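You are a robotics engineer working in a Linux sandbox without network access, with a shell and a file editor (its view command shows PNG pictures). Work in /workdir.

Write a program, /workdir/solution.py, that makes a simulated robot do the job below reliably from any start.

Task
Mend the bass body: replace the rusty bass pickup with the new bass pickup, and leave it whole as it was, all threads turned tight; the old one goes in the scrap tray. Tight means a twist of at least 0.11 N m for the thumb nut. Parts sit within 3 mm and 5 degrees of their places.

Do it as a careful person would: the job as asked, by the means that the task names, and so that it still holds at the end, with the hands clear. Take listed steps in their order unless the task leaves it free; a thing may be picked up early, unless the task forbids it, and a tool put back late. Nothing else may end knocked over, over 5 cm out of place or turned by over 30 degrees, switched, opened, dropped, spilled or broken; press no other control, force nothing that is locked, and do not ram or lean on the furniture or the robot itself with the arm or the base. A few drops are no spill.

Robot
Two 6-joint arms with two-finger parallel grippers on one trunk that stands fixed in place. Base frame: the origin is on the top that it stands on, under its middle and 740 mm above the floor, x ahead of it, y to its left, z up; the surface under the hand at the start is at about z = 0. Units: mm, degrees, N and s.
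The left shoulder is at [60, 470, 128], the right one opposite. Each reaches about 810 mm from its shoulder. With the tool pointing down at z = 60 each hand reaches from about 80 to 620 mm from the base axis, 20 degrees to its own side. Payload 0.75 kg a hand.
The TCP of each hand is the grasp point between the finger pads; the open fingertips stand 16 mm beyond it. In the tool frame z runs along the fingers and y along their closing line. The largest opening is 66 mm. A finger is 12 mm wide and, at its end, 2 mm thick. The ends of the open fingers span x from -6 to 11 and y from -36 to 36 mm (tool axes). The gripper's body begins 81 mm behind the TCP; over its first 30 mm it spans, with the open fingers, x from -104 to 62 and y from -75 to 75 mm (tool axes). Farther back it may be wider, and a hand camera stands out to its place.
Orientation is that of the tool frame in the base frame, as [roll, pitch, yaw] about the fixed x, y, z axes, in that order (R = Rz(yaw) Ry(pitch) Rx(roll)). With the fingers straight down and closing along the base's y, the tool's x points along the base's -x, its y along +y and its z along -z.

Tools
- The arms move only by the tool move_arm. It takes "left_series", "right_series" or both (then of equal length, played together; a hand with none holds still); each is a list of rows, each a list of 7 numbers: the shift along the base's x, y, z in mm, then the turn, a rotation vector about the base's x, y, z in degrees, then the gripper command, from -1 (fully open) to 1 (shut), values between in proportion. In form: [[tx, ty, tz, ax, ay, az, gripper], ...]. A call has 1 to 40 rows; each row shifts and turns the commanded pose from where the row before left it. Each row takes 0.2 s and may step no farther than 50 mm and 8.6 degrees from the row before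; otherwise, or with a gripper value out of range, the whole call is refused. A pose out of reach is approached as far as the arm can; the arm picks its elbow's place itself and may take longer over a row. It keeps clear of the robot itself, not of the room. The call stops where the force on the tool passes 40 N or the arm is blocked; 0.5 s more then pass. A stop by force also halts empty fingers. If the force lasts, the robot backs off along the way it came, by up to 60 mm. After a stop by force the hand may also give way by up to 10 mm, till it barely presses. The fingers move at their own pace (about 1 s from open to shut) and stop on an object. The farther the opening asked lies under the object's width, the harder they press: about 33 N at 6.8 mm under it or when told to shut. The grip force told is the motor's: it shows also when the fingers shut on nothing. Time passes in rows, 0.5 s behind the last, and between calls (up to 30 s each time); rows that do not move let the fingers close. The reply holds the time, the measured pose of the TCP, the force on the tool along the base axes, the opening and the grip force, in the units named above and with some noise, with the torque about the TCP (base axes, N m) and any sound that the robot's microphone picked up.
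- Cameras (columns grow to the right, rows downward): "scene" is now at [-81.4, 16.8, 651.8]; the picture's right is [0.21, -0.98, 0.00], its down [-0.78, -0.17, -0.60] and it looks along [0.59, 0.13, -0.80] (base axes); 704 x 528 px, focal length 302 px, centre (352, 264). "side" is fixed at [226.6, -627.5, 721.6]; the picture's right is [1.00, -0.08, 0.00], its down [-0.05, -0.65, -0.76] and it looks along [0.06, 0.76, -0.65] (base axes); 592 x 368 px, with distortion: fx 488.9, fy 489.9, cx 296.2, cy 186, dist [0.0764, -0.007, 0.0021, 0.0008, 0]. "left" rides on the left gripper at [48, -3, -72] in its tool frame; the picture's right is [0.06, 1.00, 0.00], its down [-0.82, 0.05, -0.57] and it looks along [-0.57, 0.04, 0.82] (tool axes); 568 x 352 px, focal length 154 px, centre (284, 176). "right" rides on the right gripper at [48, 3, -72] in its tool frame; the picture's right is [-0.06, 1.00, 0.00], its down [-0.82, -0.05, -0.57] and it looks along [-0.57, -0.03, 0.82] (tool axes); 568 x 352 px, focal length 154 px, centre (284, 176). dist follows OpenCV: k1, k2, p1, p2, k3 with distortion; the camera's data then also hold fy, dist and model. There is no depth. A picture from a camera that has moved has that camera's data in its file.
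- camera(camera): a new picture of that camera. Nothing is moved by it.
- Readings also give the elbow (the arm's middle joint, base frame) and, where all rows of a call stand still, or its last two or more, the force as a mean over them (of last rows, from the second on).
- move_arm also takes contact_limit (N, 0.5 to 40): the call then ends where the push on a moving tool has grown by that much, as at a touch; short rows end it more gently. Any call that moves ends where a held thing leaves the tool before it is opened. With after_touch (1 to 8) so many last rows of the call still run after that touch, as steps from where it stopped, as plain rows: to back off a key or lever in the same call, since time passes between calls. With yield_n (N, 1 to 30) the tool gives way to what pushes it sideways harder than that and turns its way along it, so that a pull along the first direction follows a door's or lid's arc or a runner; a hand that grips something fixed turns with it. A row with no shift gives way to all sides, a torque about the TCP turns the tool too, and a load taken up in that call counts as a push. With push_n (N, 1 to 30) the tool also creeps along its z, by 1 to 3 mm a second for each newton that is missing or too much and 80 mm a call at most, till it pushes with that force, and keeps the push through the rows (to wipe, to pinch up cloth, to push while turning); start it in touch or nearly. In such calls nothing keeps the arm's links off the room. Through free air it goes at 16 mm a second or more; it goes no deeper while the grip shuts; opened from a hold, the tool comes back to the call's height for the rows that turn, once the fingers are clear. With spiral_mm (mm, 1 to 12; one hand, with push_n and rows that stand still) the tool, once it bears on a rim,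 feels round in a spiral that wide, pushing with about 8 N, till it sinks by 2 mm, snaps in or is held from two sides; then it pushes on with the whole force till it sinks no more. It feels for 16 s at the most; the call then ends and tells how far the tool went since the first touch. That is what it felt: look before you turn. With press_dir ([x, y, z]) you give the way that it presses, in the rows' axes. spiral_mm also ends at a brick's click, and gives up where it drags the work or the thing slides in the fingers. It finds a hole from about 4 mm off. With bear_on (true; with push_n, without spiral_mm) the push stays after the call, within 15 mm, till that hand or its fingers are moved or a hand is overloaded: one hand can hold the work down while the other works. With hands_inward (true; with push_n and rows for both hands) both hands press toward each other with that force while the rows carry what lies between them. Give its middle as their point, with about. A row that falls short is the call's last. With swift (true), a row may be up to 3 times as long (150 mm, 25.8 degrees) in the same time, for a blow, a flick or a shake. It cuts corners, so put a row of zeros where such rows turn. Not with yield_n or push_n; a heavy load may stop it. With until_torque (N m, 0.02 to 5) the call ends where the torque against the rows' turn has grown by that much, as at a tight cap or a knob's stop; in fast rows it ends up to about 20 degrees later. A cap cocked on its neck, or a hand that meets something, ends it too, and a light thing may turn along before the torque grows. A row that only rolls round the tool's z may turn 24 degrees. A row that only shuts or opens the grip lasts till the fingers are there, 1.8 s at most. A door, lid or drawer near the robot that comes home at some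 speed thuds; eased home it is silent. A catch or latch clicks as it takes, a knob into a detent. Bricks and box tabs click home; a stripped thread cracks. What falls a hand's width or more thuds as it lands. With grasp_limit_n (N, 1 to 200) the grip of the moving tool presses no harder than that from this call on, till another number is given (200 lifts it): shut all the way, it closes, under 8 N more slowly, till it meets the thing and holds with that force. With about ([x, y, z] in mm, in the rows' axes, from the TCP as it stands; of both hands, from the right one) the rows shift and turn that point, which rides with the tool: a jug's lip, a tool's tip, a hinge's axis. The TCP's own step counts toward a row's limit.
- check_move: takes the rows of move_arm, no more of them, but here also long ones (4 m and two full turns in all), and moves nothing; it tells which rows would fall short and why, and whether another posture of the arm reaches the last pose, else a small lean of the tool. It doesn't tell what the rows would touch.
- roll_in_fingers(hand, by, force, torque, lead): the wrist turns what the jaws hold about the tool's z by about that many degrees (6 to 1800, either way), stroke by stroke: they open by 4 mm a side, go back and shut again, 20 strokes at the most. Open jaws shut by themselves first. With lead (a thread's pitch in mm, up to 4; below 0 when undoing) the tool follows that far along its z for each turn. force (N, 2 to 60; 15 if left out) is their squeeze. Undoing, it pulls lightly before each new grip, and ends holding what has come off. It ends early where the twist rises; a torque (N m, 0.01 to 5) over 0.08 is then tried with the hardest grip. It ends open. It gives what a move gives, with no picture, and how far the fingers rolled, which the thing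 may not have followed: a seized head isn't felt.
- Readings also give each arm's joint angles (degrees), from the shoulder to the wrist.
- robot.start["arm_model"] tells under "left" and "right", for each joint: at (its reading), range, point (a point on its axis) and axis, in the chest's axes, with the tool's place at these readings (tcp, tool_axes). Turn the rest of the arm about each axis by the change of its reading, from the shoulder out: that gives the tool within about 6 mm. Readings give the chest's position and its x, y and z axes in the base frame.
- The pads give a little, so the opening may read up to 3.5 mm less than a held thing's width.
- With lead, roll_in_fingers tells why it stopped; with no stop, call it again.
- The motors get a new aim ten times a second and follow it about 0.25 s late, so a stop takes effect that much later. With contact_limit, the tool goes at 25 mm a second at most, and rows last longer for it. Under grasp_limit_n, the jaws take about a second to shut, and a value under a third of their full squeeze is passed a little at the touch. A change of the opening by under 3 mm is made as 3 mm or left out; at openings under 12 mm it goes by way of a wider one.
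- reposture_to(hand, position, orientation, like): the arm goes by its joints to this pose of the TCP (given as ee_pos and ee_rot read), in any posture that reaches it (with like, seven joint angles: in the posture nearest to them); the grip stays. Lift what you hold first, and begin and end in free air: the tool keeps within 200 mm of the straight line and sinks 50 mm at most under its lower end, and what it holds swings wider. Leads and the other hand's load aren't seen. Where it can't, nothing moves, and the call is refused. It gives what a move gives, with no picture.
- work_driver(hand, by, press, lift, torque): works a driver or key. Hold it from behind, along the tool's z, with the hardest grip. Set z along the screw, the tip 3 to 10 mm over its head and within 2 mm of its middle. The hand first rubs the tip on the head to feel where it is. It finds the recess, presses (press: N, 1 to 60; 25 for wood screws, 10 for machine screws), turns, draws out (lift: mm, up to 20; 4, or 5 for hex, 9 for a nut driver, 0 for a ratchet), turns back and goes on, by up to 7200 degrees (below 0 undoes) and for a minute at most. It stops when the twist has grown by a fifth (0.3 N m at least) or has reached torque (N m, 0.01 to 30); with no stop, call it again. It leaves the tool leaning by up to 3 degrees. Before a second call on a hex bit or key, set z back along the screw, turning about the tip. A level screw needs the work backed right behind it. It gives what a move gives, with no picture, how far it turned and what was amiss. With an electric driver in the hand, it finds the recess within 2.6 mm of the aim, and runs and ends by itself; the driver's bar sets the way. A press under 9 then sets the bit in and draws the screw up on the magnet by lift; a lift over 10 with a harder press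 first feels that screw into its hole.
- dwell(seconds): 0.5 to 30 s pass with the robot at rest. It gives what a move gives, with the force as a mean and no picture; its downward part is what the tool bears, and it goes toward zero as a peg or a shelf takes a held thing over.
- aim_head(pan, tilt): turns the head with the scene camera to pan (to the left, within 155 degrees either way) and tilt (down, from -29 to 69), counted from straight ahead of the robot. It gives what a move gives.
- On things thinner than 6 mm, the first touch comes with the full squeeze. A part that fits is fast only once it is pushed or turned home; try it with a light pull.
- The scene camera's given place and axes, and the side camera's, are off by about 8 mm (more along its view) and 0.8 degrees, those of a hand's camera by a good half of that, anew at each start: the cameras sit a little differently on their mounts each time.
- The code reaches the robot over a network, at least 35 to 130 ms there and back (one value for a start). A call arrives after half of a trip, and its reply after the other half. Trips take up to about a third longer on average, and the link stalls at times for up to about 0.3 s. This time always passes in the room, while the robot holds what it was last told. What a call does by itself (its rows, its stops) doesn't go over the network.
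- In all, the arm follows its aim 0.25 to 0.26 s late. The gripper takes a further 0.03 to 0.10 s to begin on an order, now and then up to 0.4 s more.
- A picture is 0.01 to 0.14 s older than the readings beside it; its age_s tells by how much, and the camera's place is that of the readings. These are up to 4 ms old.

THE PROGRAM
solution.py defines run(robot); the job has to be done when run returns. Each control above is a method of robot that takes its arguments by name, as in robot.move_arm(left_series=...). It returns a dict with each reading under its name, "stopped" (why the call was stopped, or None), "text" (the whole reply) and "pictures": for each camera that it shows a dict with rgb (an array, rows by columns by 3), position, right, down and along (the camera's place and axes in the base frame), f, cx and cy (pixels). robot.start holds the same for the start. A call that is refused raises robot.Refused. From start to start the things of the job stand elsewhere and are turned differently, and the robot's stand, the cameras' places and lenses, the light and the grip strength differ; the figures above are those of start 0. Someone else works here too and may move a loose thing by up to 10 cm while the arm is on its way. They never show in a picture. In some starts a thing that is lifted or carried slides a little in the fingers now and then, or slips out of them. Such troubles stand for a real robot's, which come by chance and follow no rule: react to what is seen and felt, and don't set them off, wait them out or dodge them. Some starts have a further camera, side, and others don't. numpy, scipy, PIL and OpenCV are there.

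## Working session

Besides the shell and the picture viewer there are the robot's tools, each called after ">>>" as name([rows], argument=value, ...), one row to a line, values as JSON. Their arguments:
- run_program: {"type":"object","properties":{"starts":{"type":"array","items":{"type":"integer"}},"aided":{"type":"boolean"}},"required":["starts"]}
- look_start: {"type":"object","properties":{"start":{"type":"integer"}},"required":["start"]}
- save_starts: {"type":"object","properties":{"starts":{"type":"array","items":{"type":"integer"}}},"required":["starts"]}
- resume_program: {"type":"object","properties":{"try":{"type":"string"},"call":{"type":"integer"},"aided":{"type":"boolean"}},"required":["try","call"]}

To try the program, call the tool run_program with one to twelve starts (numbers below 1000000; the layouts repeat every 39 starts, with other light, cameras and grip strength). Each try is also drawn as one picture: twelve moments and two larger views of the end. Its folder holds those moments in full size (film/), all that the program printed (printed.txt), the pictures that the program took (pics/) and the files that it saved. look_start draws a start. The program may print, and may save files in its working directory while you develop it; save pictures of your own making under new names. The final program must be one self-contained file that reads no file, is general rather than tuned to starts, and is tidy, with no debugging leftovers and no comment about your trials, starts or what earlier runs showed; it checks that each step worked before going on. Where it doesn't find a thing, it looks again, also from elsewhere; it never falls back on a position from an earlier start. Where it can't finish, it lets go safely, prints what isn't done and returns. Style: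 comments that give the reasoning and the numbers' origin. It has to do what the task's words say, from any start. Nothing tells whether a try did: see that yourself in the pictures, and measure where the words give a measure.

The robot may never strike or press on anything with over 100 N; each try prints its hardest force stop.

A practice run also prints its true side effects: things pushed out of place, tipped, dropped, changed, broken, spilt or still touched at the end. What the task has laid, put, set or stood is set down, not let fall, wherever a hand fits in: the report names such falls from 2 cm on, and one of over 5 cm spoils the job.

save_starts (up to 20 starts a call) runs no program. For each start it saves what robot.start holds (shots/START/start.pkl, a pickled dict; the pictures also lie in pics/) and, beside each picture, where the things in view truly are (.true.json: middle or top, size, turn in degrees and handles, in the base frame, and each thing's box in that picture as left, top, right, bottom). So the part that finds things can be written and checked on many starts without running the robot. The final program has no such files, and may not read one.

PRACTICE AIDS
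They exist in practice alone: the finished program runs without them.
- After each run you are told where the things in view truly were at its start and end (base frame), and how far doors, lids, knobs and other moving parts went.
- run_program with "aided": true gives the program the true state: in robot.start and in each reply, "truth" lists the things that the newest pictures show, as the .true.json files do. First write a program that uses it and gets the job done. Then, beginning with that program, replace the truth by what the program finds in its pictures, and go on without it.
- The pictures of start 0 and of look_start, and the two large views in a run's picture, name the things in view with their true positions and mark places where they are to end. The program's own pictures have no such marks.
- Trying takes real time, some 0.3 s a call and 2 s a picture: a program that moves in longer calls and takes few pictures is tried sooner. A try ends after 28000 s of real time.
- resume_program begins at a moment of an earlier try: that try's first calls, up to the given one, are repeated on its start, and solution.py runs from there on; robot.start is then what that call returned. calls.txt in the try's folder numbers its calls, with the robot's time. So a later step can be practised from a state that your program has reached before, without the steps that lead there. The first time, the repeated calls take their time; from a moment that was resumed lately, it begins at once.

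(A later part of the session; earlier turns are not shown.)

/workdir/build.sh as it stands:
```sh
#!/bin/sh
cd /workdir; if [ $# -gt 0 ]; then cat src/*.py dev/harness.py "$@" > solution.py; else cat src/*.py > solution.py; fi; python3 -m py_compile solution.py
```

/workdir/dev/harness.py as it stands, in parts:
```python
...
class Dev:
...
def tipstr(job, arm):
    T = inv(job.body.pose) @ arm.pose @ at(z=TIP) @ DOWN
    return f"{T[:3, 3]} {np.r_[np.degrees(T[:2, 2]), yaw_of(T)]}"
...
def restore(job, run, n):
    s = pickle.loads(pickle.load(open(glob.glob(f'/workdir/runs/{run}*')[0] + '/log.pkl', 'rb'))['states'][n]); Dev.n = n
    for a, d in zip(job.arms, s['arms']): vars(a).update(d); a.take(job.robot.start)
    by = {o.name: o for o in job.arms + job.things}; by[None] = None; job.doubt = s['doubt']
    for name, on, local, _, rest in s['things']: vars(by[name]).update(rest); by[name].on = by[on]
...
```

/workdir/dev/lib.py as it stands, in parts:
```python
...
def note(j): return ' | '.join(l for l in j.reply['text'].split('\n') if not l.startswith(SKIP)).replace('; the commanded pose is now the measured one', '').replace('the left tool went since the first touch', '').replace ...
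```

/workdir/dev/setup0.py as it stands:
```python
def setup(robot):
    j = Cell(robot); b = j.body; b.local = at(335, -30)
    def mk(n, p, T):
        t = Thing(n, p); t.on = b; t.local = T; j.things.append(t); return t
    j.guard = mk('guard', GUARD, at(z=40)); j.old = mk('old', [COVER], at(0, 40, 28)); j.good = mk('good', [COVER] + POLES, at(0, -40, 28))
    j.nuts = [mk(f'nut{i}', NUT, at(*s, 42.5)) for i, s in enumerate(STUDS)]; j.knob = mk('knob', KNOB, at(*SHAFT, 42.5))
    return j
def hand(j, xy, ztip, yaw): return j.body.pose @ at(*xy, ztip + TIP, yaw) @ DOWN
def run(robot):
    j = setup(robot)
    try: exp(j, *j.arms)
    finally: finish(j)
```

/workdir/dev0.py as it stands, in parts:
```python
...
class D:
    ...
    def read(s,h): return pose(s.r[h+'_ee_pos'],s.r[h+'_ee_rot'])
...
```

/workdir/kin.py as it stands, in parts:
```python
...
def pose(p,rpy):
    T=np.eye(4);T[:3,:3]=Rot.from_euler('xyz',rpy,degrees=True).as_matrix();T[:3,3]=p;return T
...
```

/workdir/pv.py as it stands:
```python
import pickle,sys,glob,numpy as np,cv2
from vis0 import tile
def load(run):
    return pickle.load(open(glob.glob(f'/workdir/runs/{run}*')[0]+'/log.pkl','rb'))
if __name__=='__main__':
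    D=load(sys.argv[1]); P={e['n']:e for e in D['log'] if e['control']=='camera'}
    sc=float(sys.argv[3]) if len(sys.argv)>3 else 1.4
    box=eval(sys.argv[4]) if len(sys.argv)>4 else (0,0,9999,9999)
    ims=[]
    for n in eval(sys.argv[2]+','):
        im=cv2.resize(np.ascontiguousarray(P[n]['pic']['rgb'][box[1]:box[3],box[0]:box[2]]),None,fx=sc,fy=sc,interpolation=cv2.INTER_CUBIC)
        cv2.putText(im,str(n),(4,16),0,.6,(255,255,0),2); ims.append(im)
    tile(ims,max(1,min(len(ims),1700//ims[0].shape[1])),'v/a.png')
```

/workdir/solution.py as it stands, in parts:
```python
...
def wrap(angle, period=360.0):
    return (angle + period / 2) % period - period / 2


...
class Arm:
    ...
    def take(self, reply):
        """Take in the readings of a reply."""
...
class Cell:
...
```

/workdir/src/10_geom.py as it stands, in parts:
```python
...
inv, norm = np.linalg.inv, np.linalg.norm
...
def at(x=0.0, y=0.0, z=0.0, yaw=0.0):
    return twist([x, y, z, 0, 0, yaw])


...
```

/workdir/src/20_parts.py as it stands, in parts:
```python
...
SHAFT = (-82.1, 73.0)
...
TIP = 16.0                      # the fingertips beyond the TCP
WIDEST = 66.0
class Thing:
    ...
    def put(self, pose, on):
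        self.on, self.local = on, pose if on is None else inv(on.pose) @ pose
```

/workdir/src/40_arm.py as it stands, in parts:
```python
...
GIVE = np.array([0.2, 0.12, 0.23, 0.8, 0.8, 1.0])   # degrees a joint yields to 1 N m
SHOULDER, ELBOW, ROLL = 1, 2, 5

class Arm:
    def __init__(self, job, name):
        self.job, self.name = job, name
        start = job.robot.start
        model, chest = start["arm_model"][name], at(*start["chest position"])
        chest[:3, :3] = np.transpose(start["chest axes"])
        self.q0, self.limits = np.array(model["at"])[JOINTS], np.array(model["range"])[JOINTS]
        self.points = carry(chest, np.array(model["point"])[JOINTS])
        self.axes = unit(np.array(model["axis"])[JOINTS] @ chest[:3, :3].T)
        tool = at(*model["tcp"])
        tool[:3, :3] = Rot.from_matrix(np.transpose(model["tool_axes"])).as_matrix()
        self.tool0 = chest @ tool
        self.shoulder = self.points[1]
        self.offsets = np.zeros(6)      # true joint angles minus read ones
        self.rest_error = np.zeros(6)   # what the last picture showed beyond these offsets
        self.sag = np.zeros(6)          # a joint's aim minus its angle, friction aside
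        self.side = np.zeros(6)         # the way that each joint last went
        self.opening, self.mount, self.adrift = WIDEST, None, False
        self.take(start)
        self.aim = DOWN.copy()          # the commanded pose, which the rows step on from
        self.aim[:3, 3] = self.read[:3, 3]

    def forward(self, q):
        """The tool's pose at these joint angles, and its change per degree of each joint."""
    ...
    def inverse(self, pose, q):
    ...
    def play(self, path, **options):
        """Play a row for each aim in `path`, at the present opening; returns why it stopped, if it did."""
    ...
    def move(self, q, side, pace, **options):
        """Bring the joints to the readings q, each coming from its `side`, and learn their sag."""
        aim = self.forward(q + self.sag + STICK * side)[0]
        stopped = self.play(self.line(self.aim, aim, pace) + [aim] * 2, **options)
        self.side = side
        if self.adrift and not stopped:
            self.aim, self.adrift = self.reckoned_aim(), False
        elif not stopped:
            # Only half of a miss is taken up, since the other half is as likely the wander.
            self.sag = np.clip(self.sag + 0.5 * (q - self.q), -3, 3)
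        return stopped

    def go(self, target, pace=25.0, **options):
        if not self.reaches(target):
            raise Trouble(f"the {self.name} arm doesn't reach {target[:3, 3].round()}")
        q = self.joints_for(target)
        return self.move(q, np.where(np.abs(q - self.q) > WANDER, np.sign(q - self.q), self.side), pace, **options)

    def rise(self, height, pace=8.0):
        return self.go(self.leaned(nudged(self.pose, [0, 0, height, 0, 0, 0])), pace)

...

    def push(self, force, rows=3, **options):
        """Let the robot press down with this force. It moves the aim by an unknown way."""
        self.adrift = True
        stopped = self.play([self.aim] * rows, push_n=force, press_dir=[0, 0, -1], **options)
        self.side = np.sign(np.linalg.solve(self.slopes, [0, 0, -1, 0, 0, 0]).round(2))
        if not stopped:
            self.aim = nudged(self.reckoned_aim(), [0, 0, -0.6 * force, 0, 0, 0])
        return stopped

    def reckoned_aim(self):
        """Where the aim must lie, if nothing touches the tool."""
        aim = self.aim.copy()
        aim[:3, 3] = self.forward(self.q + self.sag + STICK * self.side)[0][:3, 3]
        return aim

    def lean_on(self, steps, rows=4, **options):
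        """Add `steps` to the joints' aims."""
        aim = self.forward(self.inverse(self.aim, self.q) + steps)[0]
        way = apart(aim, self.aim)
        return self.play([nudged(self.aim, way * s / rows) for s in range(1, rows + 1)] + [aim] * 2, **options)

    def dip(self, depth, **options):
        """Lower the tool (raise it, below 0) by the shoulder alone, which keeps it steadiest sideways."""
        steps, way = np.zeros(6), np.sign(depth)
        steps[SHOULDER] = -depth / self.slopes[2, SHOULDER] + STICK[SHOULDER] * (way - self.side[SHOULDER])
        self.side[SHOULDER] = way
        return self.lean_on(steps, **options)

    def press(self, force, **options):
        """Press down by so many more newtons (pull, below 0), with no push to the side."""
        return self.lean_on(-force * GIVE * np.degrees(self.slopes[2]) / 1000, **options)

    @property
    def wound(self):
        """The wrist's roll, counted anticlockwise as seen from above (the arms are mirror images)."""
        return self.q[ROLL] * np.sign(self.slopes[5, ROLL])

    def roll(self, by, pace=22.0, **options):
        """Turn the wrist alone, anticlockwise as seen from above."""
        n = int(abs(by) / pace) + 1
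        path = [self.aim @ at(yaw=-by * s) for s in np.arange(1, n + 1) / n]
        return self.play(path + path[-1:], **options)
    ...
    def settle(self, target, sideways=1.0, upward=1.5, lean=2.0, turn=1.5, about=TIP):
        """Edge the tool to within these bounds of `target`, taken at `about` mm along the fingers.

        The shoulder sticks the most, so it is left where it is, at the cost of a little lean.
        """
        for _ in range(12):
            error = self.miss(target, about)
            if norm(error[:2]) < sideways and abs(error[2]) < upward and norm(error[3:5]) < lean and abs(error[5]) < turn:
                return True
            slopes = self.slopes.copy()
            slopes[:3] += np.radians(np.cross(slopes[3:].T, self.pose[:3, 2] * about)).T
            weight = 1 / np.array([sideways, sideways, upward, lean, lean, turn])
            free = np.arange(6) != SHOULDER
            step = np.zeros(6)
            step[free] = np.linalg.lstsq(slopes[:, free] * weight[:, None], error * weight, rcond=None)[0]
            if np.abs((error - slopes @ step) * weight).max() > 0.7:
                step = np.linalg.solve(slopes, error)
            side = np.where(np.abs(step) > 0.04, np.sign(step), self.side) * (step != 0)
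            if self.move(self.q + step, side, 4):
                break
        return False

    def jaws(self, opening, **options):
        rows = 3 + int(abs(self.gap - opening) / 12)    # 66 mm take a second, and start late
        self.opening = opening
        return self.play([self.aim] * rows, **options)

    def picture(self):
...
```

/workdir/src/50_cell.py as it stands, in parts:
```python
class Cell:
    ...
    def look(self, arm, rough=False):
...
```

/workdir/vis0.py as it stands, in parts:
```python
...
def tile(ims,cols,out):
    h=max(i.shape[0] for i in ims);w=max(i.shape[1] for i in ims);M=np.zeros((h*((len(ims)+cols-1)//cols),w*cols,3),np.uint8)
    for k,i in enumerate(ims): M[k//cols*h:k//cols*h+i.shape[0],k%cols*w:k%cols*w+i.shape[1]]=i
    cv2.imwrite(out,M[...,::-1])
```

>>> resume_program(try="013_start0", call=23, aided=true)

```text
start 0: the program ran to its end; ended at 116 s after 66 calls; force stops 0; side effects: bass guard is still touched; bass knob is still touched; picture: runs/021_start0/film.png
truly, at the start (base frame, mm): bass pickguard middle [326.0, -40.0, 49.0], turned -90.0 degrees; bass pickup middle [335.0, -70.0, 42.0], turned -90.0 degrees; bass pickup middle [438.0, 366.0, 14.0], turned -31.0 degrees; thumb nut middle [403.0, 51.0, 48.0], turned -90.0 degrees; thumb nut middle [263.0, -107.0, 48.0], turned -90.0 degrees; volume knob middle [253.0, 43.0, 53.0], turned -90.0 degrees; rusty bass pickup middle [335.0, 10.0, 42.0], turned -90.0 degrees; scrap tray top [145.0, 277.0, 4.0], turned 159.0 degrees; bass body middle [336.0, -22.0, 27.0], turned -90.0 degrees; scrap tray middle [145.0, 277.0, 12.0], turned 159.0 degrees; bushing nut middle [275.0, -275.0, 20.0], turned -90.0 degrees; bushing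 nut middle [225.0, -275.0, 20.0], turned -90.0 degrees; string retainer middle [321.0, -275.0, 14.0], turned -180.0 degrees; parts board middle [295.0, -305.0, 10.0], turned -90.0 degrees; string nut middle [365.0, -305.0, 18.0], turned 0.0 degrees; bushing nut middle [275.0, -330.0, 20.0], turned -90.0 degrees
truly, at the end (base frame, mm): bass pickguard middle [325.0, -40.0, 49.0], turned -90.0 degrees; bass pickup middle [335.0, -70.0, 42.0], turned -90.0 degrees; bass pickup middle [438.0, 366.0, 14.0], turned -31.0 degrees; thumb nut middle [403.0, 51.0, 48.0], turned -90.0 degrees; thumb nut middle [263.0, -107.0, 48.0], turned -90.0 degrees; volume knob middle [256.0, 49.0, 77.0], turned -106.0 degrees; rusty bass pickup middle [335.0, 10.0, 42.0], turned -90.0 degrees; scrap tray top [145.0, 277.0, 4.0], turned 159.0 degrees; bass body middle [335.0, -22.0, 27.0], turned -90.0 degrees; bushing nut middle [275.0, -275.0, 20.0], turned -90.0 degrees; bushing nut middle [225.0, -275.0, 20.0], turned -90.0 degrees; string retainer middle [321.0, -275.0, 14.0], turned -180.0 degrees; parts board middle [295.0, -305.0, 10.0], turned -90.0 degrees; string nut middle [365.0, -305.0, 18.0], turned 0.0 degrees; bushing nut middle [275.0, -330.0, 20.0], turned -90.0 degrees; bushing nut middle [225.0, -330.0, 20.0], turned -90.0 degrees
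24   look [ 0.3 -0.   0.2] 269/331
[   0.8    0.1   22.    -0.2 -179.9    0.2] [-82.5  73.3  63.8   0.2   0.2   0.1]
     TRUE volume knob [253.0, 43.0, 75.0] yaw -90.0 tilt 0 [65.0, 85.0]
26   look [-0.2 -0.1 -0.3] 277/337
(0, 0)
    27 hover [ 0.  -0.6 59.5] [ 0. -0. -0.] 19.9 34s 
      TRUE [([253.0, 43.0, 70.0], -90.0, 0, [60.0, 80.0])]
    29 dip [-1.1  0.7 53.4] [-1.  3.  3.] 19.9 36s 
    30 press [-1.1  0.7 53.3] [-1. -0.  6.] 19.9 38s 
      TRUE [([252.0, 44.0, 65.0], -90.0, 0, [55.0, 75.0])]
    32 push 10 [-1.1  0.7 53.3] [ 1.  1. 11.] 19.9 40s 
    33 push 16 [-1.2  0.6 53.3] [-1.  3. 15.] 19.9 43s 
    34 push 24 [ 0.4 -0.2 38.1] [-1.  7. 23.] 19.9 46s heard: snap
    35 push 32 [ 0.5 -0.2 36.5] [-1.  6. 25.] 19.7 47s 
      TRUE [([253.0, 43.0, 53.0], -89.0, 0, [43.0, 63.0])]
    39 pulled 1 [ 0.2  0.2 37. ] [ 4. -8. -6.] 19.9 52s heard: pop
41   look [ 0.1 -0.1  0.1] 264/314
(1.5, 0)
    44 hover [ 1.4 -0.1 58. ] [-0.  0. -2.] 19.7 58s 
      TRUE [([254.0, 43.0, 74.0], -89.0, 0, [64.0, 84.0])]
    46 dip [ 1.5  0.8 54.2] [ 0.  2. -1.] 19.7 59s 
    47 press [ 1.5  0.7 52.8] [ 0.  2. -0.] 19.7 61s 
      TRUE [([254.0, 44.0, 69.0], -89.0, 1, [59.0, 79.0])]
    49 push 10 [ 2.2 -0.8 48. ] [ 0.  2. 10.] 19.7 64s 
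    50 push 16 [ 2.5 -1.1 48. ] [-1.  3. 18.] 19.7 66s 
    51 push 24 [ 6.2 -0.5 36.8] [-3.  8. 26.] 18.5 69s 
    52 push 32 [ 6.3 -0.7 36.7] [-1.  6. 33.] 18.5 70s 
      TRUE [([261.0, 43.0, 58.0], -107.0, 52, [41.0, 76.0])]
    63 pulled 8 [ 2.1  3.6 53.3] [ 1. -0. -3.] 18.2 83s 
65   look [0.1 0.3 0.1] 267/320
(0, 2.5)
    70 hover [ 0.6  3.  58.7] [-1. -1. -1.] 18.2 90s 
      TRUE [([256.0, 46.0, 80.0], -107.0, 52, [63.0, 97.0])]
    72 dip [ 0.8  2.1 55.2] [-1.  2.  0.] 18.2 92s 
    73 press [ 0.8  2.5 53.1] [ 1. -1.  1.] 18.2 94s 
      TRUE [([256.0, 46.0, 75.0], -107.0, 52, [57.0, 92.0])]
    75 push 10 [ 1.2  1.5 46.6] [-2.  5. 11.] 18.2 96s 
    76 push 16 [ 9.1  2.5 36.7] [ 1.  2. 16.] 18.5 99s 
    77 push 24 [ 9.1  2.4 36.7] [-1.  6. 24.] 18.5 102s 
    78 push 32 [ 9.1  2.3 36.7] [-1.  5. 27.] 18.5 103s 
      TRUE [([264.0, 46.0, 59.0], -107.0, 51, [42.0, 76.0])]
    89 pulled 8 [ 0.6  6.2 55.2] [-0. -1. -1.] 18.2 116s
```

```bash
cd /workdir; cat > dev/e14.py <<'E'
def exp(j, L, R):
    restore(j, '013', 23); Dev.quiet = True
    t = j.knob; j.look(L); t.local = t.local.copy(); t.local[2, 3] -= 1.3
    T = lambda x, y, z: j.body.pose @ at(SHAFT[0] + x, SHAFT[1] + y, z) @ inv(t.local)
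    where = lambda: (inv(j.body.pose) @ t.pose)[:3, 3] - [*SHAFT, 0]
    def say(w): print('   ', Dev.n, w, where(), L.force.round(), f"{j.reply['t']:.0f}s", note(j))
    def ty():
        j.picture('left'); print('      TRUE', [(x['centre'], x['yaw'], x['tilt'], x['foot_top_z']) for x in Dev.truth if x['name'] == 'volume knob'])
    for x, y in ((0, 0), (1.5, 0), (0, 2), (-2, 0), (0, -2.5), (0, 0)):
        L.go(T(x, y, 61), 5); j.look(L); L.settle(T(x, y, 59), .8, 1.2); print((x, y)); say('hover')
        L.dip(7); say('dip')
        if where()[2] > 53.5: L.push(6, spiral_mm=3); say('spiral')
        else: L.push(5, rows=12); say('plain')
        ty()
    if where()[2] < 50:
        L.go(L.pose, 4); t.put(t.pose, j.body); L.jaws(32); L.rise(28); ty(); L.jaws(0); j.look(L); L.settle(hand(j, SHAFT, 70, 0), 1, 1.5)
        for f in (6, 9, 12, 15, 18, 22, 26, 30):
            L.push(f, rows=8); print(f, tipstr(j, L), L.force, note(j))
            if 'snap' in j.reply['text']: break
        ty()
E
./build.sh dev/setup0.py dev/lib.py dev/e14.py
```

```text
(no output)
```

>>> resume_program(try="013_start0", call=23, aided=true)

```text
start 0: the program ran to its end; ended at 181 s after 70 calls; force stops 0; side effects: bass knob is still touched; picture: runs/022_start0/film.png
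truly, at the start (base frame, mm): bass pickguard middle [326.0, -40.0, 49.0], turned -90.0 degrees; bass pickup middle [335.0, -70.0, 42.0], turned -90.0 degrees; bass pickup middle [438.0, 366.0, 14.0], turned -31.0 degrees; thumb nut middle [403.0, 51.0, 48.0], turned -90.0 degrees; thumb nut middle [263.0, -107.0, 48.0], turned -90.0 degrees; volume knob middle [253.0, 43.0, 53.0], turned -90.0 degrees; rusty bass pickup middle [335.0, 10.0, 42.0], turned -90.0 degrees; scrap tray top [145.0, 277.0, 4.0], turned 159.0 degrees; bass body middle [336.0, -22.0, 27.0], turned -90.0 degrees; scrap tray middle [145.0, 277.0, 12.0], turned 159.0 degrees; bushing nut middle [275.0, -275.0, 20.0], turned -90.0 degrees; bushing nut middle [225.0, -275.0, 20.0], turned -90.0 degrees; string retainer middle [321.0, -275.0, 14.0], turned -180.0 degrees; parts board middle [295.0, -305.0, 10.0], turned -90.0 degrees; string nut middle [365.0, -305.0, 18.0], turned 0.0 degrees; bushing nut middle [275.0, -330.0, 20.0], turned -90.0 degrees
truly, at the end (base frame, mm): bass pickguard middle [321.0, -35.0, 49.0], turned -91.0 degrees; bass pickup middle [331.0, -65.0, 42.0], turned -91.0 degrees; bass pickup middle [438.0, 366.0, 14.0], turned -31.0 degrees; thumb nut middle [400.0, 55.0, 48.0], turned -91.0 degrees; thumb nut middle [258.0, -101.0, 48.0], turned -91.0 degrees; volume knob middle [250.0, 48.0, 53.0], turned -68.0 degrees; rusty bass pickup middle [332.0, 15.0, 42.0], turned -91.0 degrees; scrap tray top [145.0, 277.0, 4.0], turned 159.0 degrees; bass body middle [332.0, -18.0, 27.0], turned -91.0 degrees; bushing nut middle [275.0, -275.0, 20.0], turned -90.0 degrees; bushing nut middle [225.0, -275.0, 20.0], turned -90.0 degrees; string retainer middle [321.0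, -275.0, 14.0], turned -180.0 degrees; parts board middle [295.0, -305.0, 10.0], turned -90.0 degrees; string nut middle [365.0, -305.0, 18.0], turned 0.0 degrees; bushing nut middle [275.0, -330.0, 20.0], turned -90.0 degrees; bushing nut middle [225.0, -330.0, 20.0], turned -90.0 degrees
59.4] [ 1. -3.  0.] 34s 
    28 dip [-0.7  0.7 54.4] [-0.  1.  4.] 36s 
    29 spiral [-0.  -0.1 45.2] [-1.  1.  2.] 39s : [0.5, -0.8, -9.2] | stopped in row 3 (left hand): it sank and bears again, or is held from two sides
      TRUE [([253.0, 43.0, 54.0], -90.0, 0, [44.0, 65.0])]
32   look [-0.2 -0.4 -0.1] 264/325
(1.5, 0)
    38 hover [ 2.1 -0.2 58.9] [ 1. -2. -1.] 48s 
    39 dip [ 0.5  1.9 55.1] [-2.  3.  4.] 50s 
    40 spiral [ 0.3 -0.4 44.7] [-0.  0.  1.] 67s : [-0.5, -2.5, -10.4] | stopped in row 3 (left hand): it sank and bears again, or is held from two sides
      TRUE [([253.0, 43.0, 55.0], -90.0, 1, [44.0, 65.0])]
43   look [ 0.3 -0.  -0.2] 268/317
(0, 2)
    48 hover [-0.1  1.5 59.2] [ 2. -3. -0.] 75s 
    49 dip [ 0.2  2.3 54.5] [0. 1. 2.] 77s 
    50 spiral [-0.2  0.3 44.1] [-0.  0.  3.] 88s : [-0.7, -1.8, -10.3] | stopped in row 3 (left hand): it sank and bears again, or is held from two sides
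      TRUE [([253.0, 44.0, 55.0], -91.0, 1, [44.0, 65.0])]
53   look [ 0.  -0.5  0.2] 266/319
(-2, 0)
    53 hover [-1.4 -0.1 59.2] [ 1. -3. -1.] 90s 
    54 dip [-1.7 -0.  53.9] [-1.  2.  1.] 92s 
    55 spiral [-0.7  1.3 44.1] [ 7. -8.  5.] 111s : [-0.7, 2.1, 0.0]
      TRUE [([252.0, 45.0, 54.0], -91.0, 1, [44.0, 65.0])]
58   look [ 2.3 -3.1 -0.2] 269/312
(0, -2.5)
    65 hover [-0.5 -2.9 58.8] [ 1. -3. -0.] 121s 
    66 dip [-1.  -0.1 54.4] [-1.  2.  0.] 123s 
    67 spiral [-0.7  2.  44. ] [-1.  1.  7.] 141s : [-0.3, 2.6, 0.0]
      TRUE [([250.0, 49.0, 54.0], -91.0, 0, [44.0, 65.0])]
70   look [ 0.9 -1.6  0. ] 272/318
(0, 0)
    70 hover [ 0.1  0.7 58.4] [ 1. -1. -3.] 144s 
    71 dip [ 0.5  1.6 54.5] [-1.  1.  0.] 146s 
    72 spiral [ 0.4  0.  43.9] [-0.  1.  2.] 150s : [-0.3, 0.3, -9.6] | stopped in row 3 (left hand): it sank and bears again, or is held from two sides
      TRUE [([250.0, 48.0, 55.0], -92.0, 1, [44.0, 65.0])]
      TRUE [([250.0, 49.0, 55.0], -69.0, 0, [45.0, 65.0])]
79   look [ 0.1 -0.8  0.2] 255/320
6 [-81.2  69.8  64.2] [-0.8  1.6 -0.2] [-0.3  2.4 11.2] 
9 [-81.2  70.1  64.4] [-0.8  1.5 -0.2] [ 0.3  0.7 10.4] 
12 [-81.1  69.5  64.1] [-0.9  1.7 -0.2] [-0.4  1.2 11.2] 
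15 [-81.1  69.5  64. ] [-1.   1.8 -0.2] [-1.   4.1 15.8] 
18 [-81.   69.4  64. ] [-1.   2.  -0.2] [-2.3  4.7 18.9] 
22 [-80.9  69.5  63.9] [-1.1  2.1 -0.2] [-2.7  8.1 23.1] 
26 [-80.9  69.4  63.9] [-1.2  2.3 -0.2] [-3.2  8.7 26.3] 
30 [-80.5  69.1  63.1] [-1.3  2.5 -0.3] [-3.6  9.7 23.4] heard: snap
      TRUE [([250.0, 48.0, 53.0], -68.0, 2, [43.0, 64.0])]
```

```bash
cd /workdir; python3 - <<'E'
from pv import *
D=load('022')
for e in D['log']:
    if 71<=e['n']<=78 and e['control']!='camera':
        r=e['r']; print(e['n'],np.round(np.sum(e['a']['left_series'],0),1),r['left_ee_pos'],r['left_ee_rot'],r['left_ft_force'],r['left_finger_gap'], r['stopped'])
print([e for e in D['log'] if e['n']==72][0]['r']['text'][-420:])
E
```

```text
71 [ -0.9   1.9 -18.2   2.    1.    0.    6. ] [247.7, 50.9, 77.3] [-178.6, -3.8, -176.1] [-0.7, 0.7, 0.1] 19.9 None
72 [0. 0. 0. 0. 0. 0. 3.] [247.8, 49.7, 66.7] [-177.8, -3.5, -176.3] [-0.3, 0.7, 1.9] 19.9 stopped in row 3 (left hand): it sank and bears again, or is held from two sides; the commanded pose is now the measured one
74 [ 8.6  7.2 -9.7  0.3 -0.1  0.1  6. ] [248.0, 49.8, 66.5] [-177.1, -3.3, -177.4] [-2.3, 0.3, 13.4] 19.9 None
75 [0.  0.  0.  0.  0.  0.  0.1] [258.1, 55.2, 62.2] [-177.5, -3.5, -176.2] [-0.1, 0.5, 1.4] 31.9 None
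76 [10.9  2.7 36.7 -1.8 -0.7 -0.2  0.2] [265.3, 59.5, 82.6] [-177.4, -3.5, -176.5] [0.4, -0.1, -2.4] 31.9 None
78 [0. 0. 0. 0. 0. 0. 5.] [266.5, 59.7, 84.2] [-177.1, -3.5, -176.6] [0.4, -1.4, -1.8] 0.0 None
2, 31.9]
right_elbow: [129.0, -369.9, 408.9]
left joints allow a turn about the tool's z of: [240.0, -110.0]
the left tool went since the first touch: [-0.3, 0.3, -9.6]
chest position: [0.0, 0.0, 127.9]
chest axes: [[1.0, 0.0, 0.0], [0.0, 1.0, 0.0], [0.0, 0.0, 1.0]]
head pan, tilt: [12.1, 53.0]
stopped in row 3 (left hand): it sank and bears again, or is held from two sides; the commanded pose is now the measured one
```

```bash
cd /workdir && python3 - <<'E'
s=open('src/40_arm.py').read()
a=s.index('    def push(self, force'); b=s.index('    def lean_on(')
s=s[:a]+s[b:]
s=s.replace('''        if self.adrift and not stopped:
            self.aim, self.adrift = self.reckoned_aim(), False
        elif not stopped:
''','''        if not stopped:
''').replace("self.opening, self.mount, self.adrift = WIDEST, None, False","self.opening, self.mount = WIDEST, None")
s=s.replace('''    @property
    def wound(self):''','''    def seek(self, radius, turn=0.0, about=TIP):
        """Circle the point `about` mm along the fingers by the wrist alone, out to `radius` and back.

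        A part that is pressed on a rim drops into its hole on the way, and the soft wrist then
        gives way. The rounds lie 1.2 mm apart, as the parts have about 0.7 mm of play.
        """
        slopes = self.slopes_at(about)[np.ix_([0, 1, 5], WRIST)]
        q, path = self.inverse(self.aim, self.q), []
        for s in np.r_[np.sqrt(np.linspace(0.02, 1, 36)), 0.5, 0, 0]:
            angle = 2 * np.pi * s * radius / 1.2
            step = np.zeros(6)
            step[WRIST] = np.linalg.solve(slopes, s * np.array(
                [radius * np.cos(angle), radius * np.sin(angle), turn * np.sin(2.6 * angle)]))
            path.append(self.forward(q + step)[0])
        return self.play(path)

    def slopes_at(self, about):
        slopes = self.slopes.copy()
        slopes[:3] += np.radians(np.cross(slopes[3:].T, self.pose[:3, 2] * about)).T
        return slopes

    @property
    def wound(self):''')
s=s.replace('''            slopes = self.slopes.copy()
            slopes[:3] += np.radians(np.cross(slopes[3:].T, self.pose[:3, 2] * about)).T
            weight''','''            slopes = self.slopes_at(about)
            weight''')
s=s.replace("SHOULDER, ELBOW, ROLL = 1, 2, 5","SHOULDER, ELBOW, ROLL, WRIST = 1, 2, 5, [3, 4, 5]")
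open('src/40_arm.py','w').write(s)
E
cat > dev/e14.py <<'E'
def exp(j, L, R):
    restore(j, '013', 23); Dev.quiet = True
    t = j.knob; j.look(L); t.local = t.local.copy(); t.local[2, 3] -= 1.3
    T = lambda x, y, z: j.body.pose @ at(SHAFT[0] + x, SHAFT[1] + y, z) @ inv(t.local)
    where = lambda: (inv(j.body.pose) @ t.pose)[:3, 3] - [*SHAFT, 0]
    def say(w): return f'{w} {where()} F{L.force.round()} {note(j)}'
    def ty():
        j.picture('left'); return [(x['centre'], x['yaw'], x['tilt'], x['foot_top_z']) for x in Dev.truth if x['name'] == 'volume knob']
    for x, y in ((0, 0), (1.5, 0), (0, 2), (-2, 0), (0, -2.5), (2, 2), (-2, 2), (-2, -2), (2, -2), (0, 0)):
        L.go(T(x, y, 61), 5); j.look(L); L.settle(T(x, y, 59), .8, 1.2); o = [(x, y)]
        L.dip(5); L.press(4); o.append(say('down'))
        for r in (3.6, 5):
            if where()[2] > 53: L.seek(r, about=22); o.append(say('seek'))
        print(*o, ty())
    if where()[2] < 53:
        L.dip(where()[2] - 44); print(say('dip'))
        for f in range(8):
            L.press(5); print(say('press'), L.gap)
            if 'snap' in j.reply['text']: break
        print(ty()); L.go(L.pose); print(say('relax')); L.jaws(32); print(say('open'), ty())
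E
./build.sh dev/setup0.py dev/lib.py dev/e14.py; python3 pv.py 013 240,243,246,249,252,254 1 2>&1 | tail -1; grep -n camera runs/013_start0/calls.txt | tail -18 | cut -d' ' -f1 | cut -d: -f2 | tr '\n' ' '
```

```text
KeyError: 240
216 228 230 239 242 244 246 249 252 254 256 266 268 270 272 274 276 277 
```

>>> resume_program(try="013_start0", call=23, aided=true)

```text
start 0: the program ran to its end; ended at 250 s after 95 calls; force stops 0; side effects: bass guard is still touched; picture: runs/023_start0/film.png
truly, at the start (base frame, mm): bass pickguard middle [326.0, -40.0, 49.0], turned -90.0 degrees; bass pickup middle [335.0, -70.0, 42.0], turned -90.0 degrees; bass pickup middle [438.0, 366.0, 14.0], turned -31.0 degrees; thumb nut middle [403.0, 51.0, 48.0], turned -90.0 degrees; thumb nut middle [263.0, -107.0, 48.0], turned -90.0 degrees; volume knob middle [253.0, 43.0, 53.0], turned -90.0 degrees; rusty bass pickup middle [335.0, 10.0, 42.0], turned -90.0 degrees; scrap tray top [145.0, 277.0, 4.0], turned 159.0 degrees; bass body middle [336.0, -22.0, 27.0], turned -90.0 degrees; scrap tray middle [145.0, 277.0, 12.0], turned 159.0 degrees; bushing nut middle [275.0, -275.0, 20.0], turned -90.0 degrees; bushing nut middle [225.0, -275.0, 20.0], turned -90.0 degrees; string retainer middle [321.0, -275.0, 14.0], turned -180.0 degrees; parts board middle [295.0, -305.0, 10.0], turned -90.0 degrees; string nut middle [365.0, -305.0, 18.0], turned 0.0 degrees; bushing nut middle [275.0, -330.0, 20.0], turned -90.0 degrees
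truly, at the end (base frame, mm): bass pickguard middle [325.0, -40.0, 49.0], turned -90.0 degrees; bass pickup middle [335.0, -70.0, 42.0], turned -90.0 degrees; bass pickup middle [438.0, 366.0, 14.0], turned -31.0 degrees; thumb nut middle [403.0, 51.0, 48.0], turned -90.0 degrees; thumb nut middle [263.0, -107.0, 48.0], turned -90.0 degrees; volume knob middle [253.0, 42.0, 55.0], turned -90.0 degrees; rusty bass pickup middle [335.0, 10.0, 42.0], turned -90.0 degrees; scrap tray top [145.0, 277.0, 4.0], turned 159.0 degrees; bass body middle [335.0, -23.0, 27.0], turned -90.0 degrees; bushing nut middle [275.0, -275.0, 20.0], turned -90.0 degrees; bushing nut middle [225.0, -275.0, 20.0], turned -90.0 degrees; string retainer middle [321.0, -275.0, 14.0], turned -180.0 degrees; parts board middle [295.0, -305.0, 10.0], turned -90.0 degrees; string nut middle [365.0, -305.0, 18.0], turned 0.0 degrees; bushing nut middle [275.0, -330.0, 20.0], turned -90.0 degrees; bushing nut middle [225.0, -330.0, 20.0], turned -90.0 degrees
24   look [ 0.1 -0.2 -0.1] 270/331
26   look [-0.2  0.3  0.2] 275/333
(0, 0) down [ 0.   1.4 54.8] F[-1.  0.  4.]  seek [-0.1  0.7 50. ] F[ 2. -3. -2.]  [([253.0, 43.0, 59.0], -90.0, 0, [49.0, 69.0])]
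33   look [ 0.2 -0.3 -0.1] 257/317
(1.5, 0) down [ 0.4 -0.5 53.9] F[ 0. -1.  1.]  seek [-0.3 -0.1 51.2] F[ 2. -2.  1.]  [([253.0, 43.0, 61.0], -90.0, 1, [50.0, 71.0])]
41   look [ 0.   0.4 -0.2] 271/324
(0, 2) down [ 0.1  3.  54.7] F[-1.  2.  6.]  seek [ 0.6  2.6 54.9] F[ 0. -3.  7.]  seek [ 0.1  4.  54.8] F[ 0. -1.  9.]  [([253.0, 47.0, 65.0], -90.0, 0, [54.0, 75.0])]
49   look [ 0.1 -0.1  0.2] 268/319
(-2, 0) down [-2.6  1.2 55. ] F[-0.  1.  7.]  seek [-2.7  1.8 54.8] F[-1.  1.  7.]  seek [-1.2  0.6 54.3] F[ 1. -2.  4.]  [([252.0, 44.0, 64.0], -90.0, 2, [54.0, 75.0])]
58   look [-0.2 -0.1 -0.1] 262/323
(0, -2.5) down [-0.2 -1.9 54.7] F[ 1. -0.  6.]  seek [-0.7 -0.5 51.7] F[-1.  1.  0.]  [([252.0, 42.0, 62.0], -90.0, 2, [51.0, 72.0])]
66   look [ 0.2  0.1 -0. ] 256/326
(2, 2) down [ 1.2  3.2 54.7] F[-1.  3.  6.]  seek [ 2.7  2.5 54.3] F[ 1. -3.  6.]  seek [ 2.6  3.6 54.4] F[0. 0. 6.]  [([255.0, 46.0, 65.0], -90.0, 1, [54.0, 75.0])]
74   look [-0.   0.2  0.1] 265/322
(-2, 2) down [-1.9  3.4 54.4] F[ 0. -0.  9.]  seek [-2.6  1.1 54.5] F[ 2. -2.  4.]  seek [-2.7  4.2 54.5] F[0. 1. 9.]  [([250.0, 47.0, 65.0], -90.0, 1, [54.0, 75.0])]
85   look [-0.2  0.   0. ] 269/324
(-2, -2) down [-3.1 -1.4 54.3] F[ 1. -1.  6.]  seek [-3.8 -1.6 54.5] F[-1.  0.  3.]  seek [-3.8 -0.3 54.3] F[-1.  2.  3.]  [([249.0, 42.0, 65.0], -90.0, 1, [54.0, 75.0])]
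93   look [0.5 0.1 0.1] 256/322
(2, -2) down [ 0.5 -1.  54.2] F[-1.  1.  6.]  seek [-0.3 -0.1 48.4] F[ 2. -1.  1.]  [([252.0, 42.0, 58.0], -90.0, 1, [48.0, 69.0])]
100   look [-0.1 -0.  -0.3] 265/323
(0, 0) down [-0.4  1.8 54.5] F[-2.  2.  8.]  seek [ 0.1  0.2 50.3] F[ 2. -4. -0.]  [([252.0, 43.0, 60.0], -90.0, 1, [50.0, 71.0])]
dip [-0.1  0.4 48.7] F[ 2. -2.  2.] 
press [-0.1  0.3 45.9] F[ 3. -4.  3.]  19.9
press [-0.   0.4 44.2] F[ 4. -7.  7.]  19.9
press [-0.   0.4 44. ] F[ 4. -9. 12.]  19.9
press [-0.   0.4 43.9] F[  4. -10.  12.]  19.9
press [ 0.   0.4 43.8] F[  4. -10.  15.]  19.9
press [-0.   0.4 43.7] F[  4. -12.  19.]  19.9
press [-0.2  0.4 43.6] F[  6. -14.  21.]  19.9
press [-0.5  0.4 43. ] F[  5. -12.  21.]  19.9
[([252.0, 43.0, 54.0], -90.0, 1, [44.0, 64.0])]
relax [-0.2 -0.2 43.4] F[ 0. -3.  7.] 
open [ 0.3  0.4 43.1] F[-1.  2.  0.]  [([253.0, 42.0, 55.0], -90.0, 0, [45.0, 65.0])]
```

```bash
cd /workdir && ./build.sh && python3 - <<'E'
from pv import *
import solution as S
np.set_printoptions(precision=2,suppress=True,linewidth=170)
class Rb: pass
for run in ('013','023'):
    D=load(run); r=Rb(); r.start=D['start']; j=S.Cell(r)
    ns=sorted(D['states'])
    if run=='013':
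        for n in ns[3::22]:
            s=pickle.loads(D['states'][n]); print(n,s['arms'][0]['sag'],s['arms'][1]['sag'])
    X=[];Y=[]
    for e in D['log']:
        if e['control']!='move_arm': continue
        nm='left' if 'left_series' in e['a'] else 'right'; k=nm=='right'; A=j.arms[k]
        a=pickle.loads(D['states'][e['n']])['arms'][k]; A.take(e['r'])
        qa=A.inverse(a['aim'],A.q); d=S.wrap(qa-A.q)
        F=np.array(e['r'].get(nm+'_mean force',A.force)); M=np.array(e['r'][nm+'_wrist_torque'])
        tau=np.degrees(A.slopes[:3]).T@F/1000+A.slopes[3:].T@M
        X.append(d);Y.append(-tau)
    X=np.array(X);Y=np.array(Y)
    for i in range(6):
        c=np.polyfit(X[:,i],Y[:,i],1); print(run,i,'give',round(1/c[0],3),'r',np.corrcoef(X[:,i],Y[:,i])[0,1].round(2),'sd',X[:,i].std().round(2),Y[:,i].std().round(2), 'zero at',(-c[1]/c[0]).round(2))
E
python3 pv.py 013 242,246,249,252,266,270 1
```

```text
3 [-0.05 -0.3  -0.14 -0.01 -0.27 -0.1 ] [ 0.04  0.07  0.58 -0.03 -0.76  0.14]
25 [-0.09 -0.56 -0.27  0.28 -0.66  0.  ] [-0.19  0.32 -0.32  0.81 -0.92 -0.76]
47 [-0.03 -0.84  0.61  0.22 -1.34 -0.13] [-0.09  0.51  0.17  0.39 -1.21 -0.51]
69 [ 0.02 -1.17  0.52  0.07 -1.32  0.1 ] [-0.09  0.51  0.17  0.39 -1.21 -0.51]
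91 [ 0.04 -0.97  0.79  0.15 -1.5   0.17] [-0.09  0.51  0.17  0.39 -1.21 -0.51]
113 [ 0.14 -0.94  0.37 -0.03 -1.2   0.13] [-0.09  0.51  0.17  0.39 -1.21 -0.51]
135 [ 0.16 -1.01  0.64  0.15 -1.41  0.04] [-0.09  0.51  0.17  0.39 -1.21 -0.51]
157 [ 0.11 -0.55  0.55  0.05 -1.    0.23] [-0.03 -0.02  0.1   0.17 -1.42  0.02]
179 [ 0.11 -0.55  0.55  0.05 -1.    0.23] [-0.17  0.2  -0.09  0.39 -1.25 -0.18]
201 [ 0.11 -0.55  0.55  0.05 -1.    0.23] [-0.23 -0.09  0.1   0.38 -1.61 -0.47]
223 [ 0.11 -0.55  0.55  0.05 -1.    0.23] [-0.22 -0.08  0.24  0.23 -1.3  -0.06]
245 [ 0.11 -0.55  0.55  0.05 -1.    0.23] [-0.01  0.14  0.05 -0.15 -1.39  0.05]
267 [ 0.11 -0.55  0.55  0.05 -1.    0.23] [ 0.11 -0.78  0.19 -0.11 -1.24  0.43]
013 0 give 3.466 r 0.29 sd 0.16 0.16 zero at -0.06
013 1 give 1.089 r 0.47 sd 0.78 1.51 zero at 0.08
013 2 give 0.684 r 0.48 sd 0.46 1.38 zero at 0.36
013 3 give 9.384 r 0.21 sd 0.22 0.11 zero at 0.14
013 4 give 5.803 r 0.12 sd 0.37 0.54 zero at -1.59
013 5 give 48.109 r 0.27 sd 0.34 0.03 zero at -0.03
023 0 give 2.421 r 0.29 sd 0.14 0.19 zero at 0.03
023 1 give 0.37 r 0.83 sd 0.82 2.67 zero at -0.32
023 2 give 0.25 r 0.75 sd 0.46 2.47 zero at -0.77
023 3 give 5.622 r 0.17 sd 0.14 0.14 zero at 0.56
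023 4 give 0.727 r 0.8 sd 0.48 0.83 zero at -0.55
023 5 give 30.461 r 0.19 sd 0.14 0.03 zero at -0.05
```

View /workdir/v/a.png

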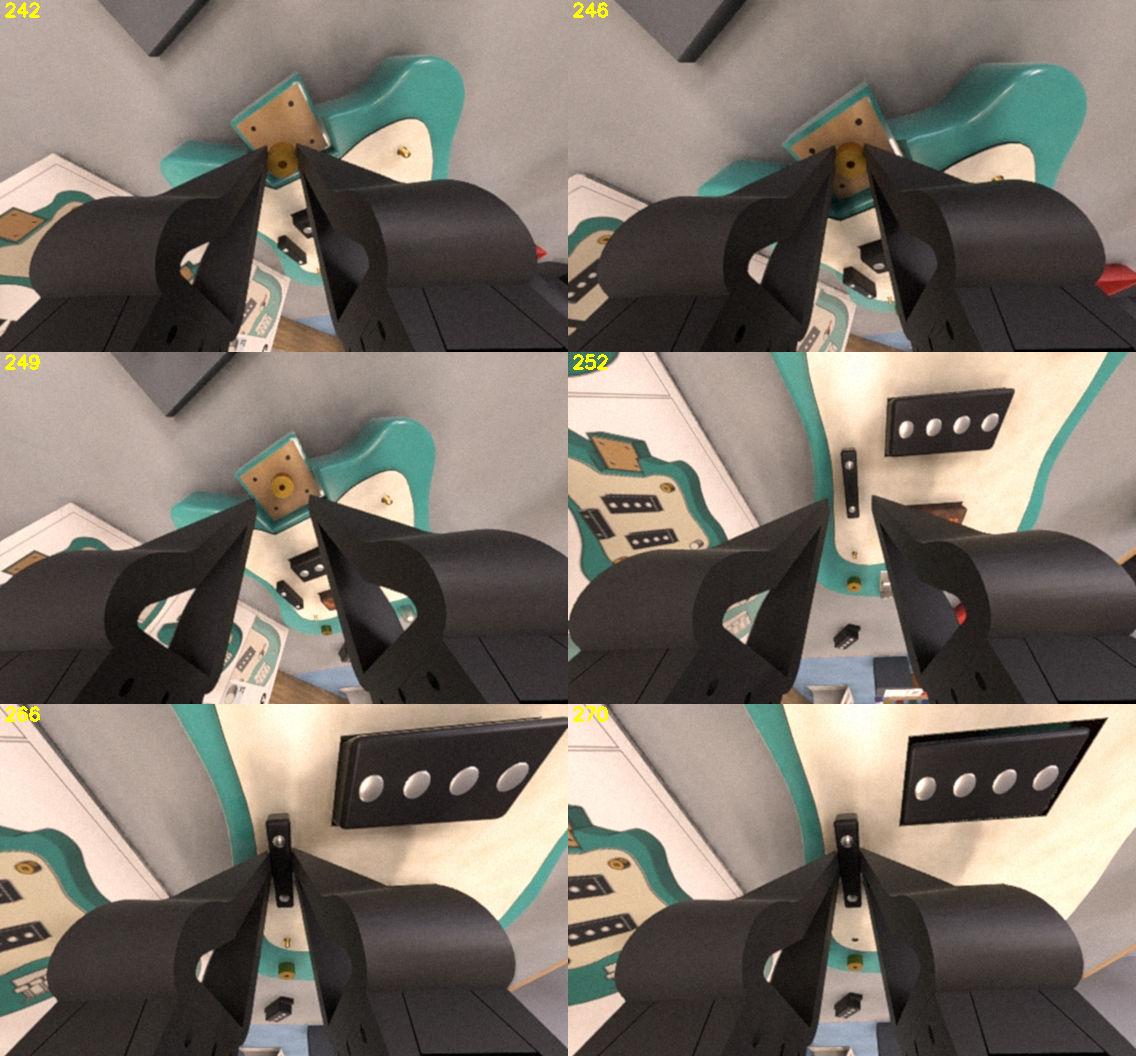

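```bash
cd /workdir
python3 - <<'E'
import json,glob
for s in (0,1,7,25):
    t=json.load(open(f'shots/{s}/pics/000_scene.true.json'))
    if s==0: print(type(t), list(t)[:3] if isinstance(t,dict) else t[0])
E
python3 pv.py 014 277,281,285,289,293,307 1 2>&1 | tail -1; grep camera runs/014_start0/calls.txt | tail -16 | cut -d' ' -f1 | tr '\n' ' '
```

```text
<class 'dict'> ['time_s', 'things']
277 279 281 283 285 287 289 291 293 295 297 300 302 304 306 307 
```

View /workdir/v/a.png

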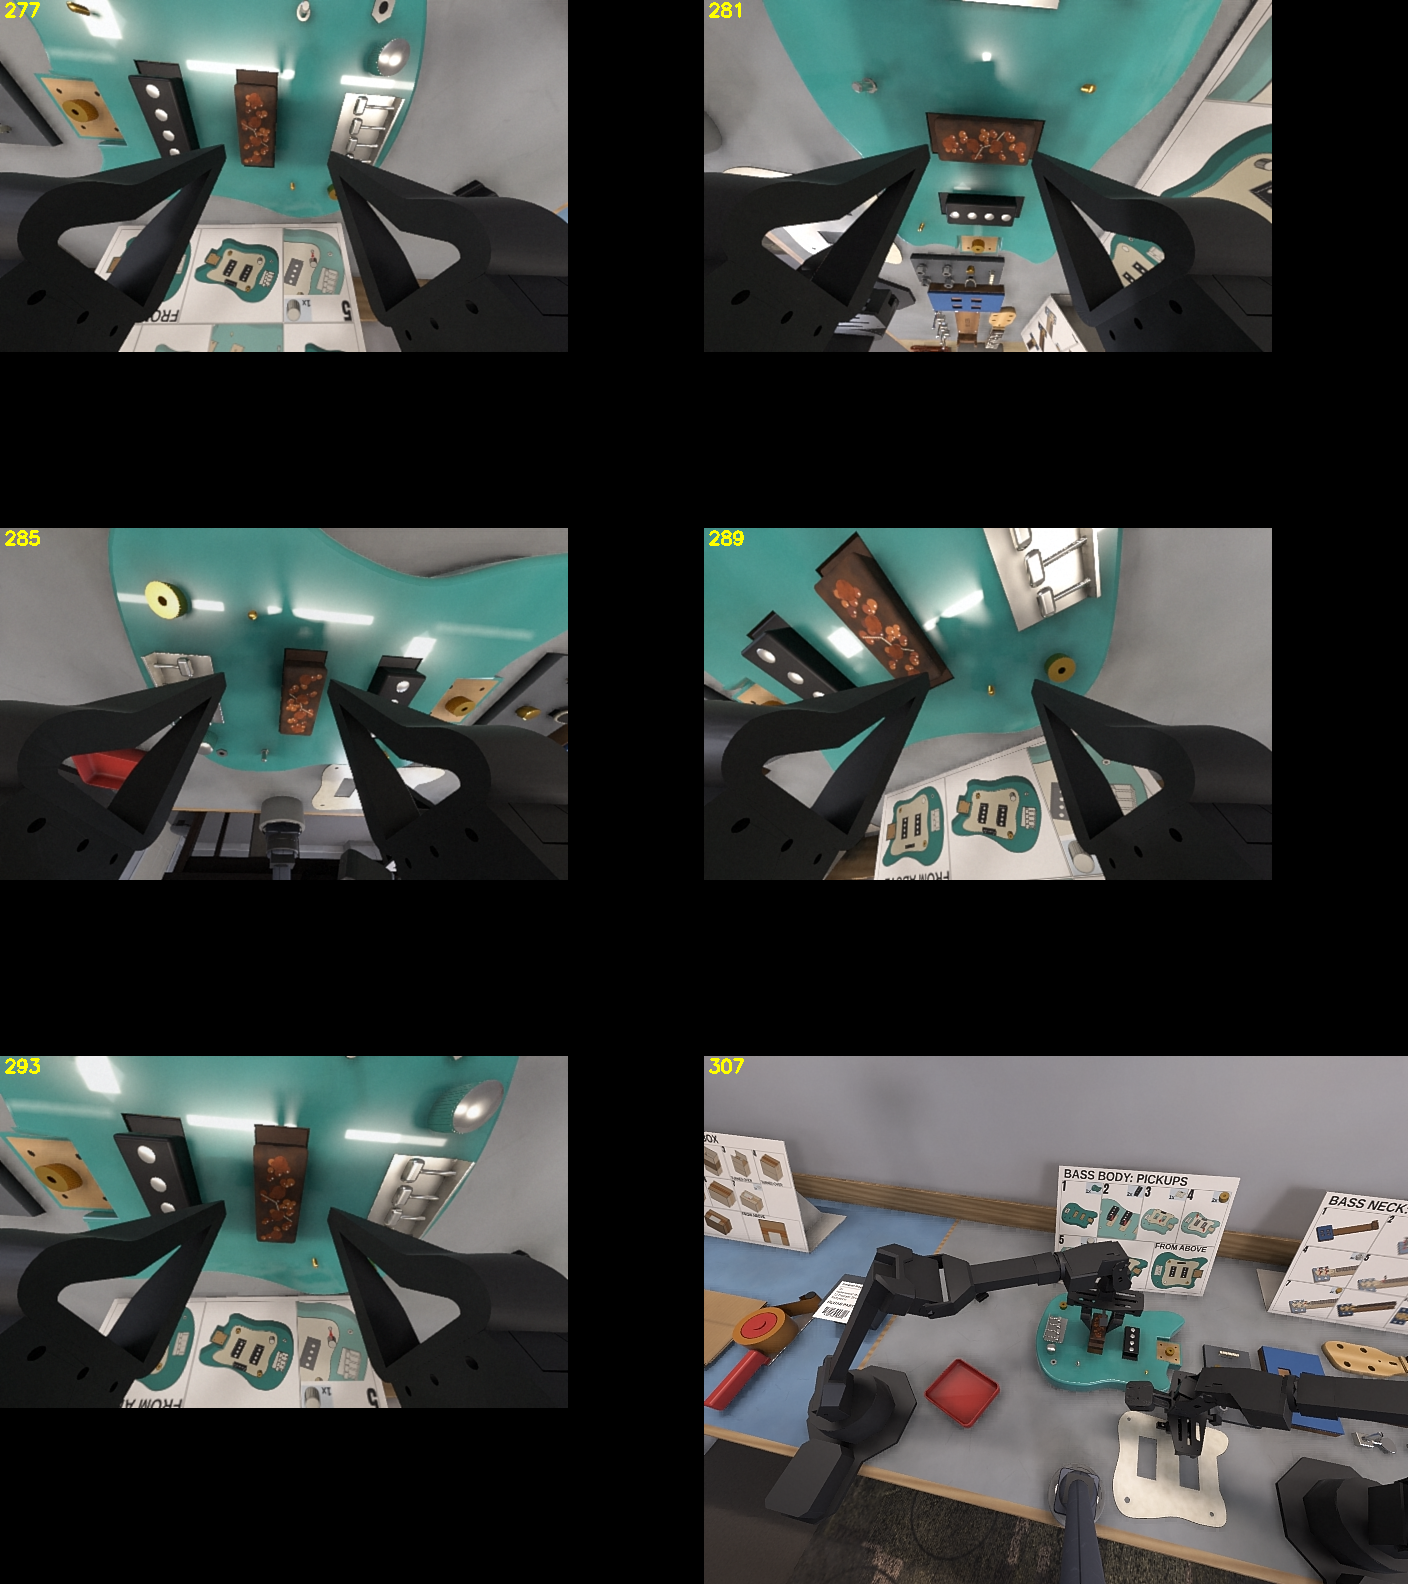

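```bash
cd /workdir && python3 - <<'E'
from pv import *
D=load('014')
P={e['n']:e for e in D['log'] if e['control']=='camera'}
ims=[cv2.resize(np.ascontiguousarray(P[n]['pic']['rgb'][0:230,120:450]),None,fx=2.4,fy=2.4,interpolation=cv2.INTER_CUBIC) for n in (295,300,304,306)]
tile(ims,2,'v/b.png')
E
```

```text
(no output)
```

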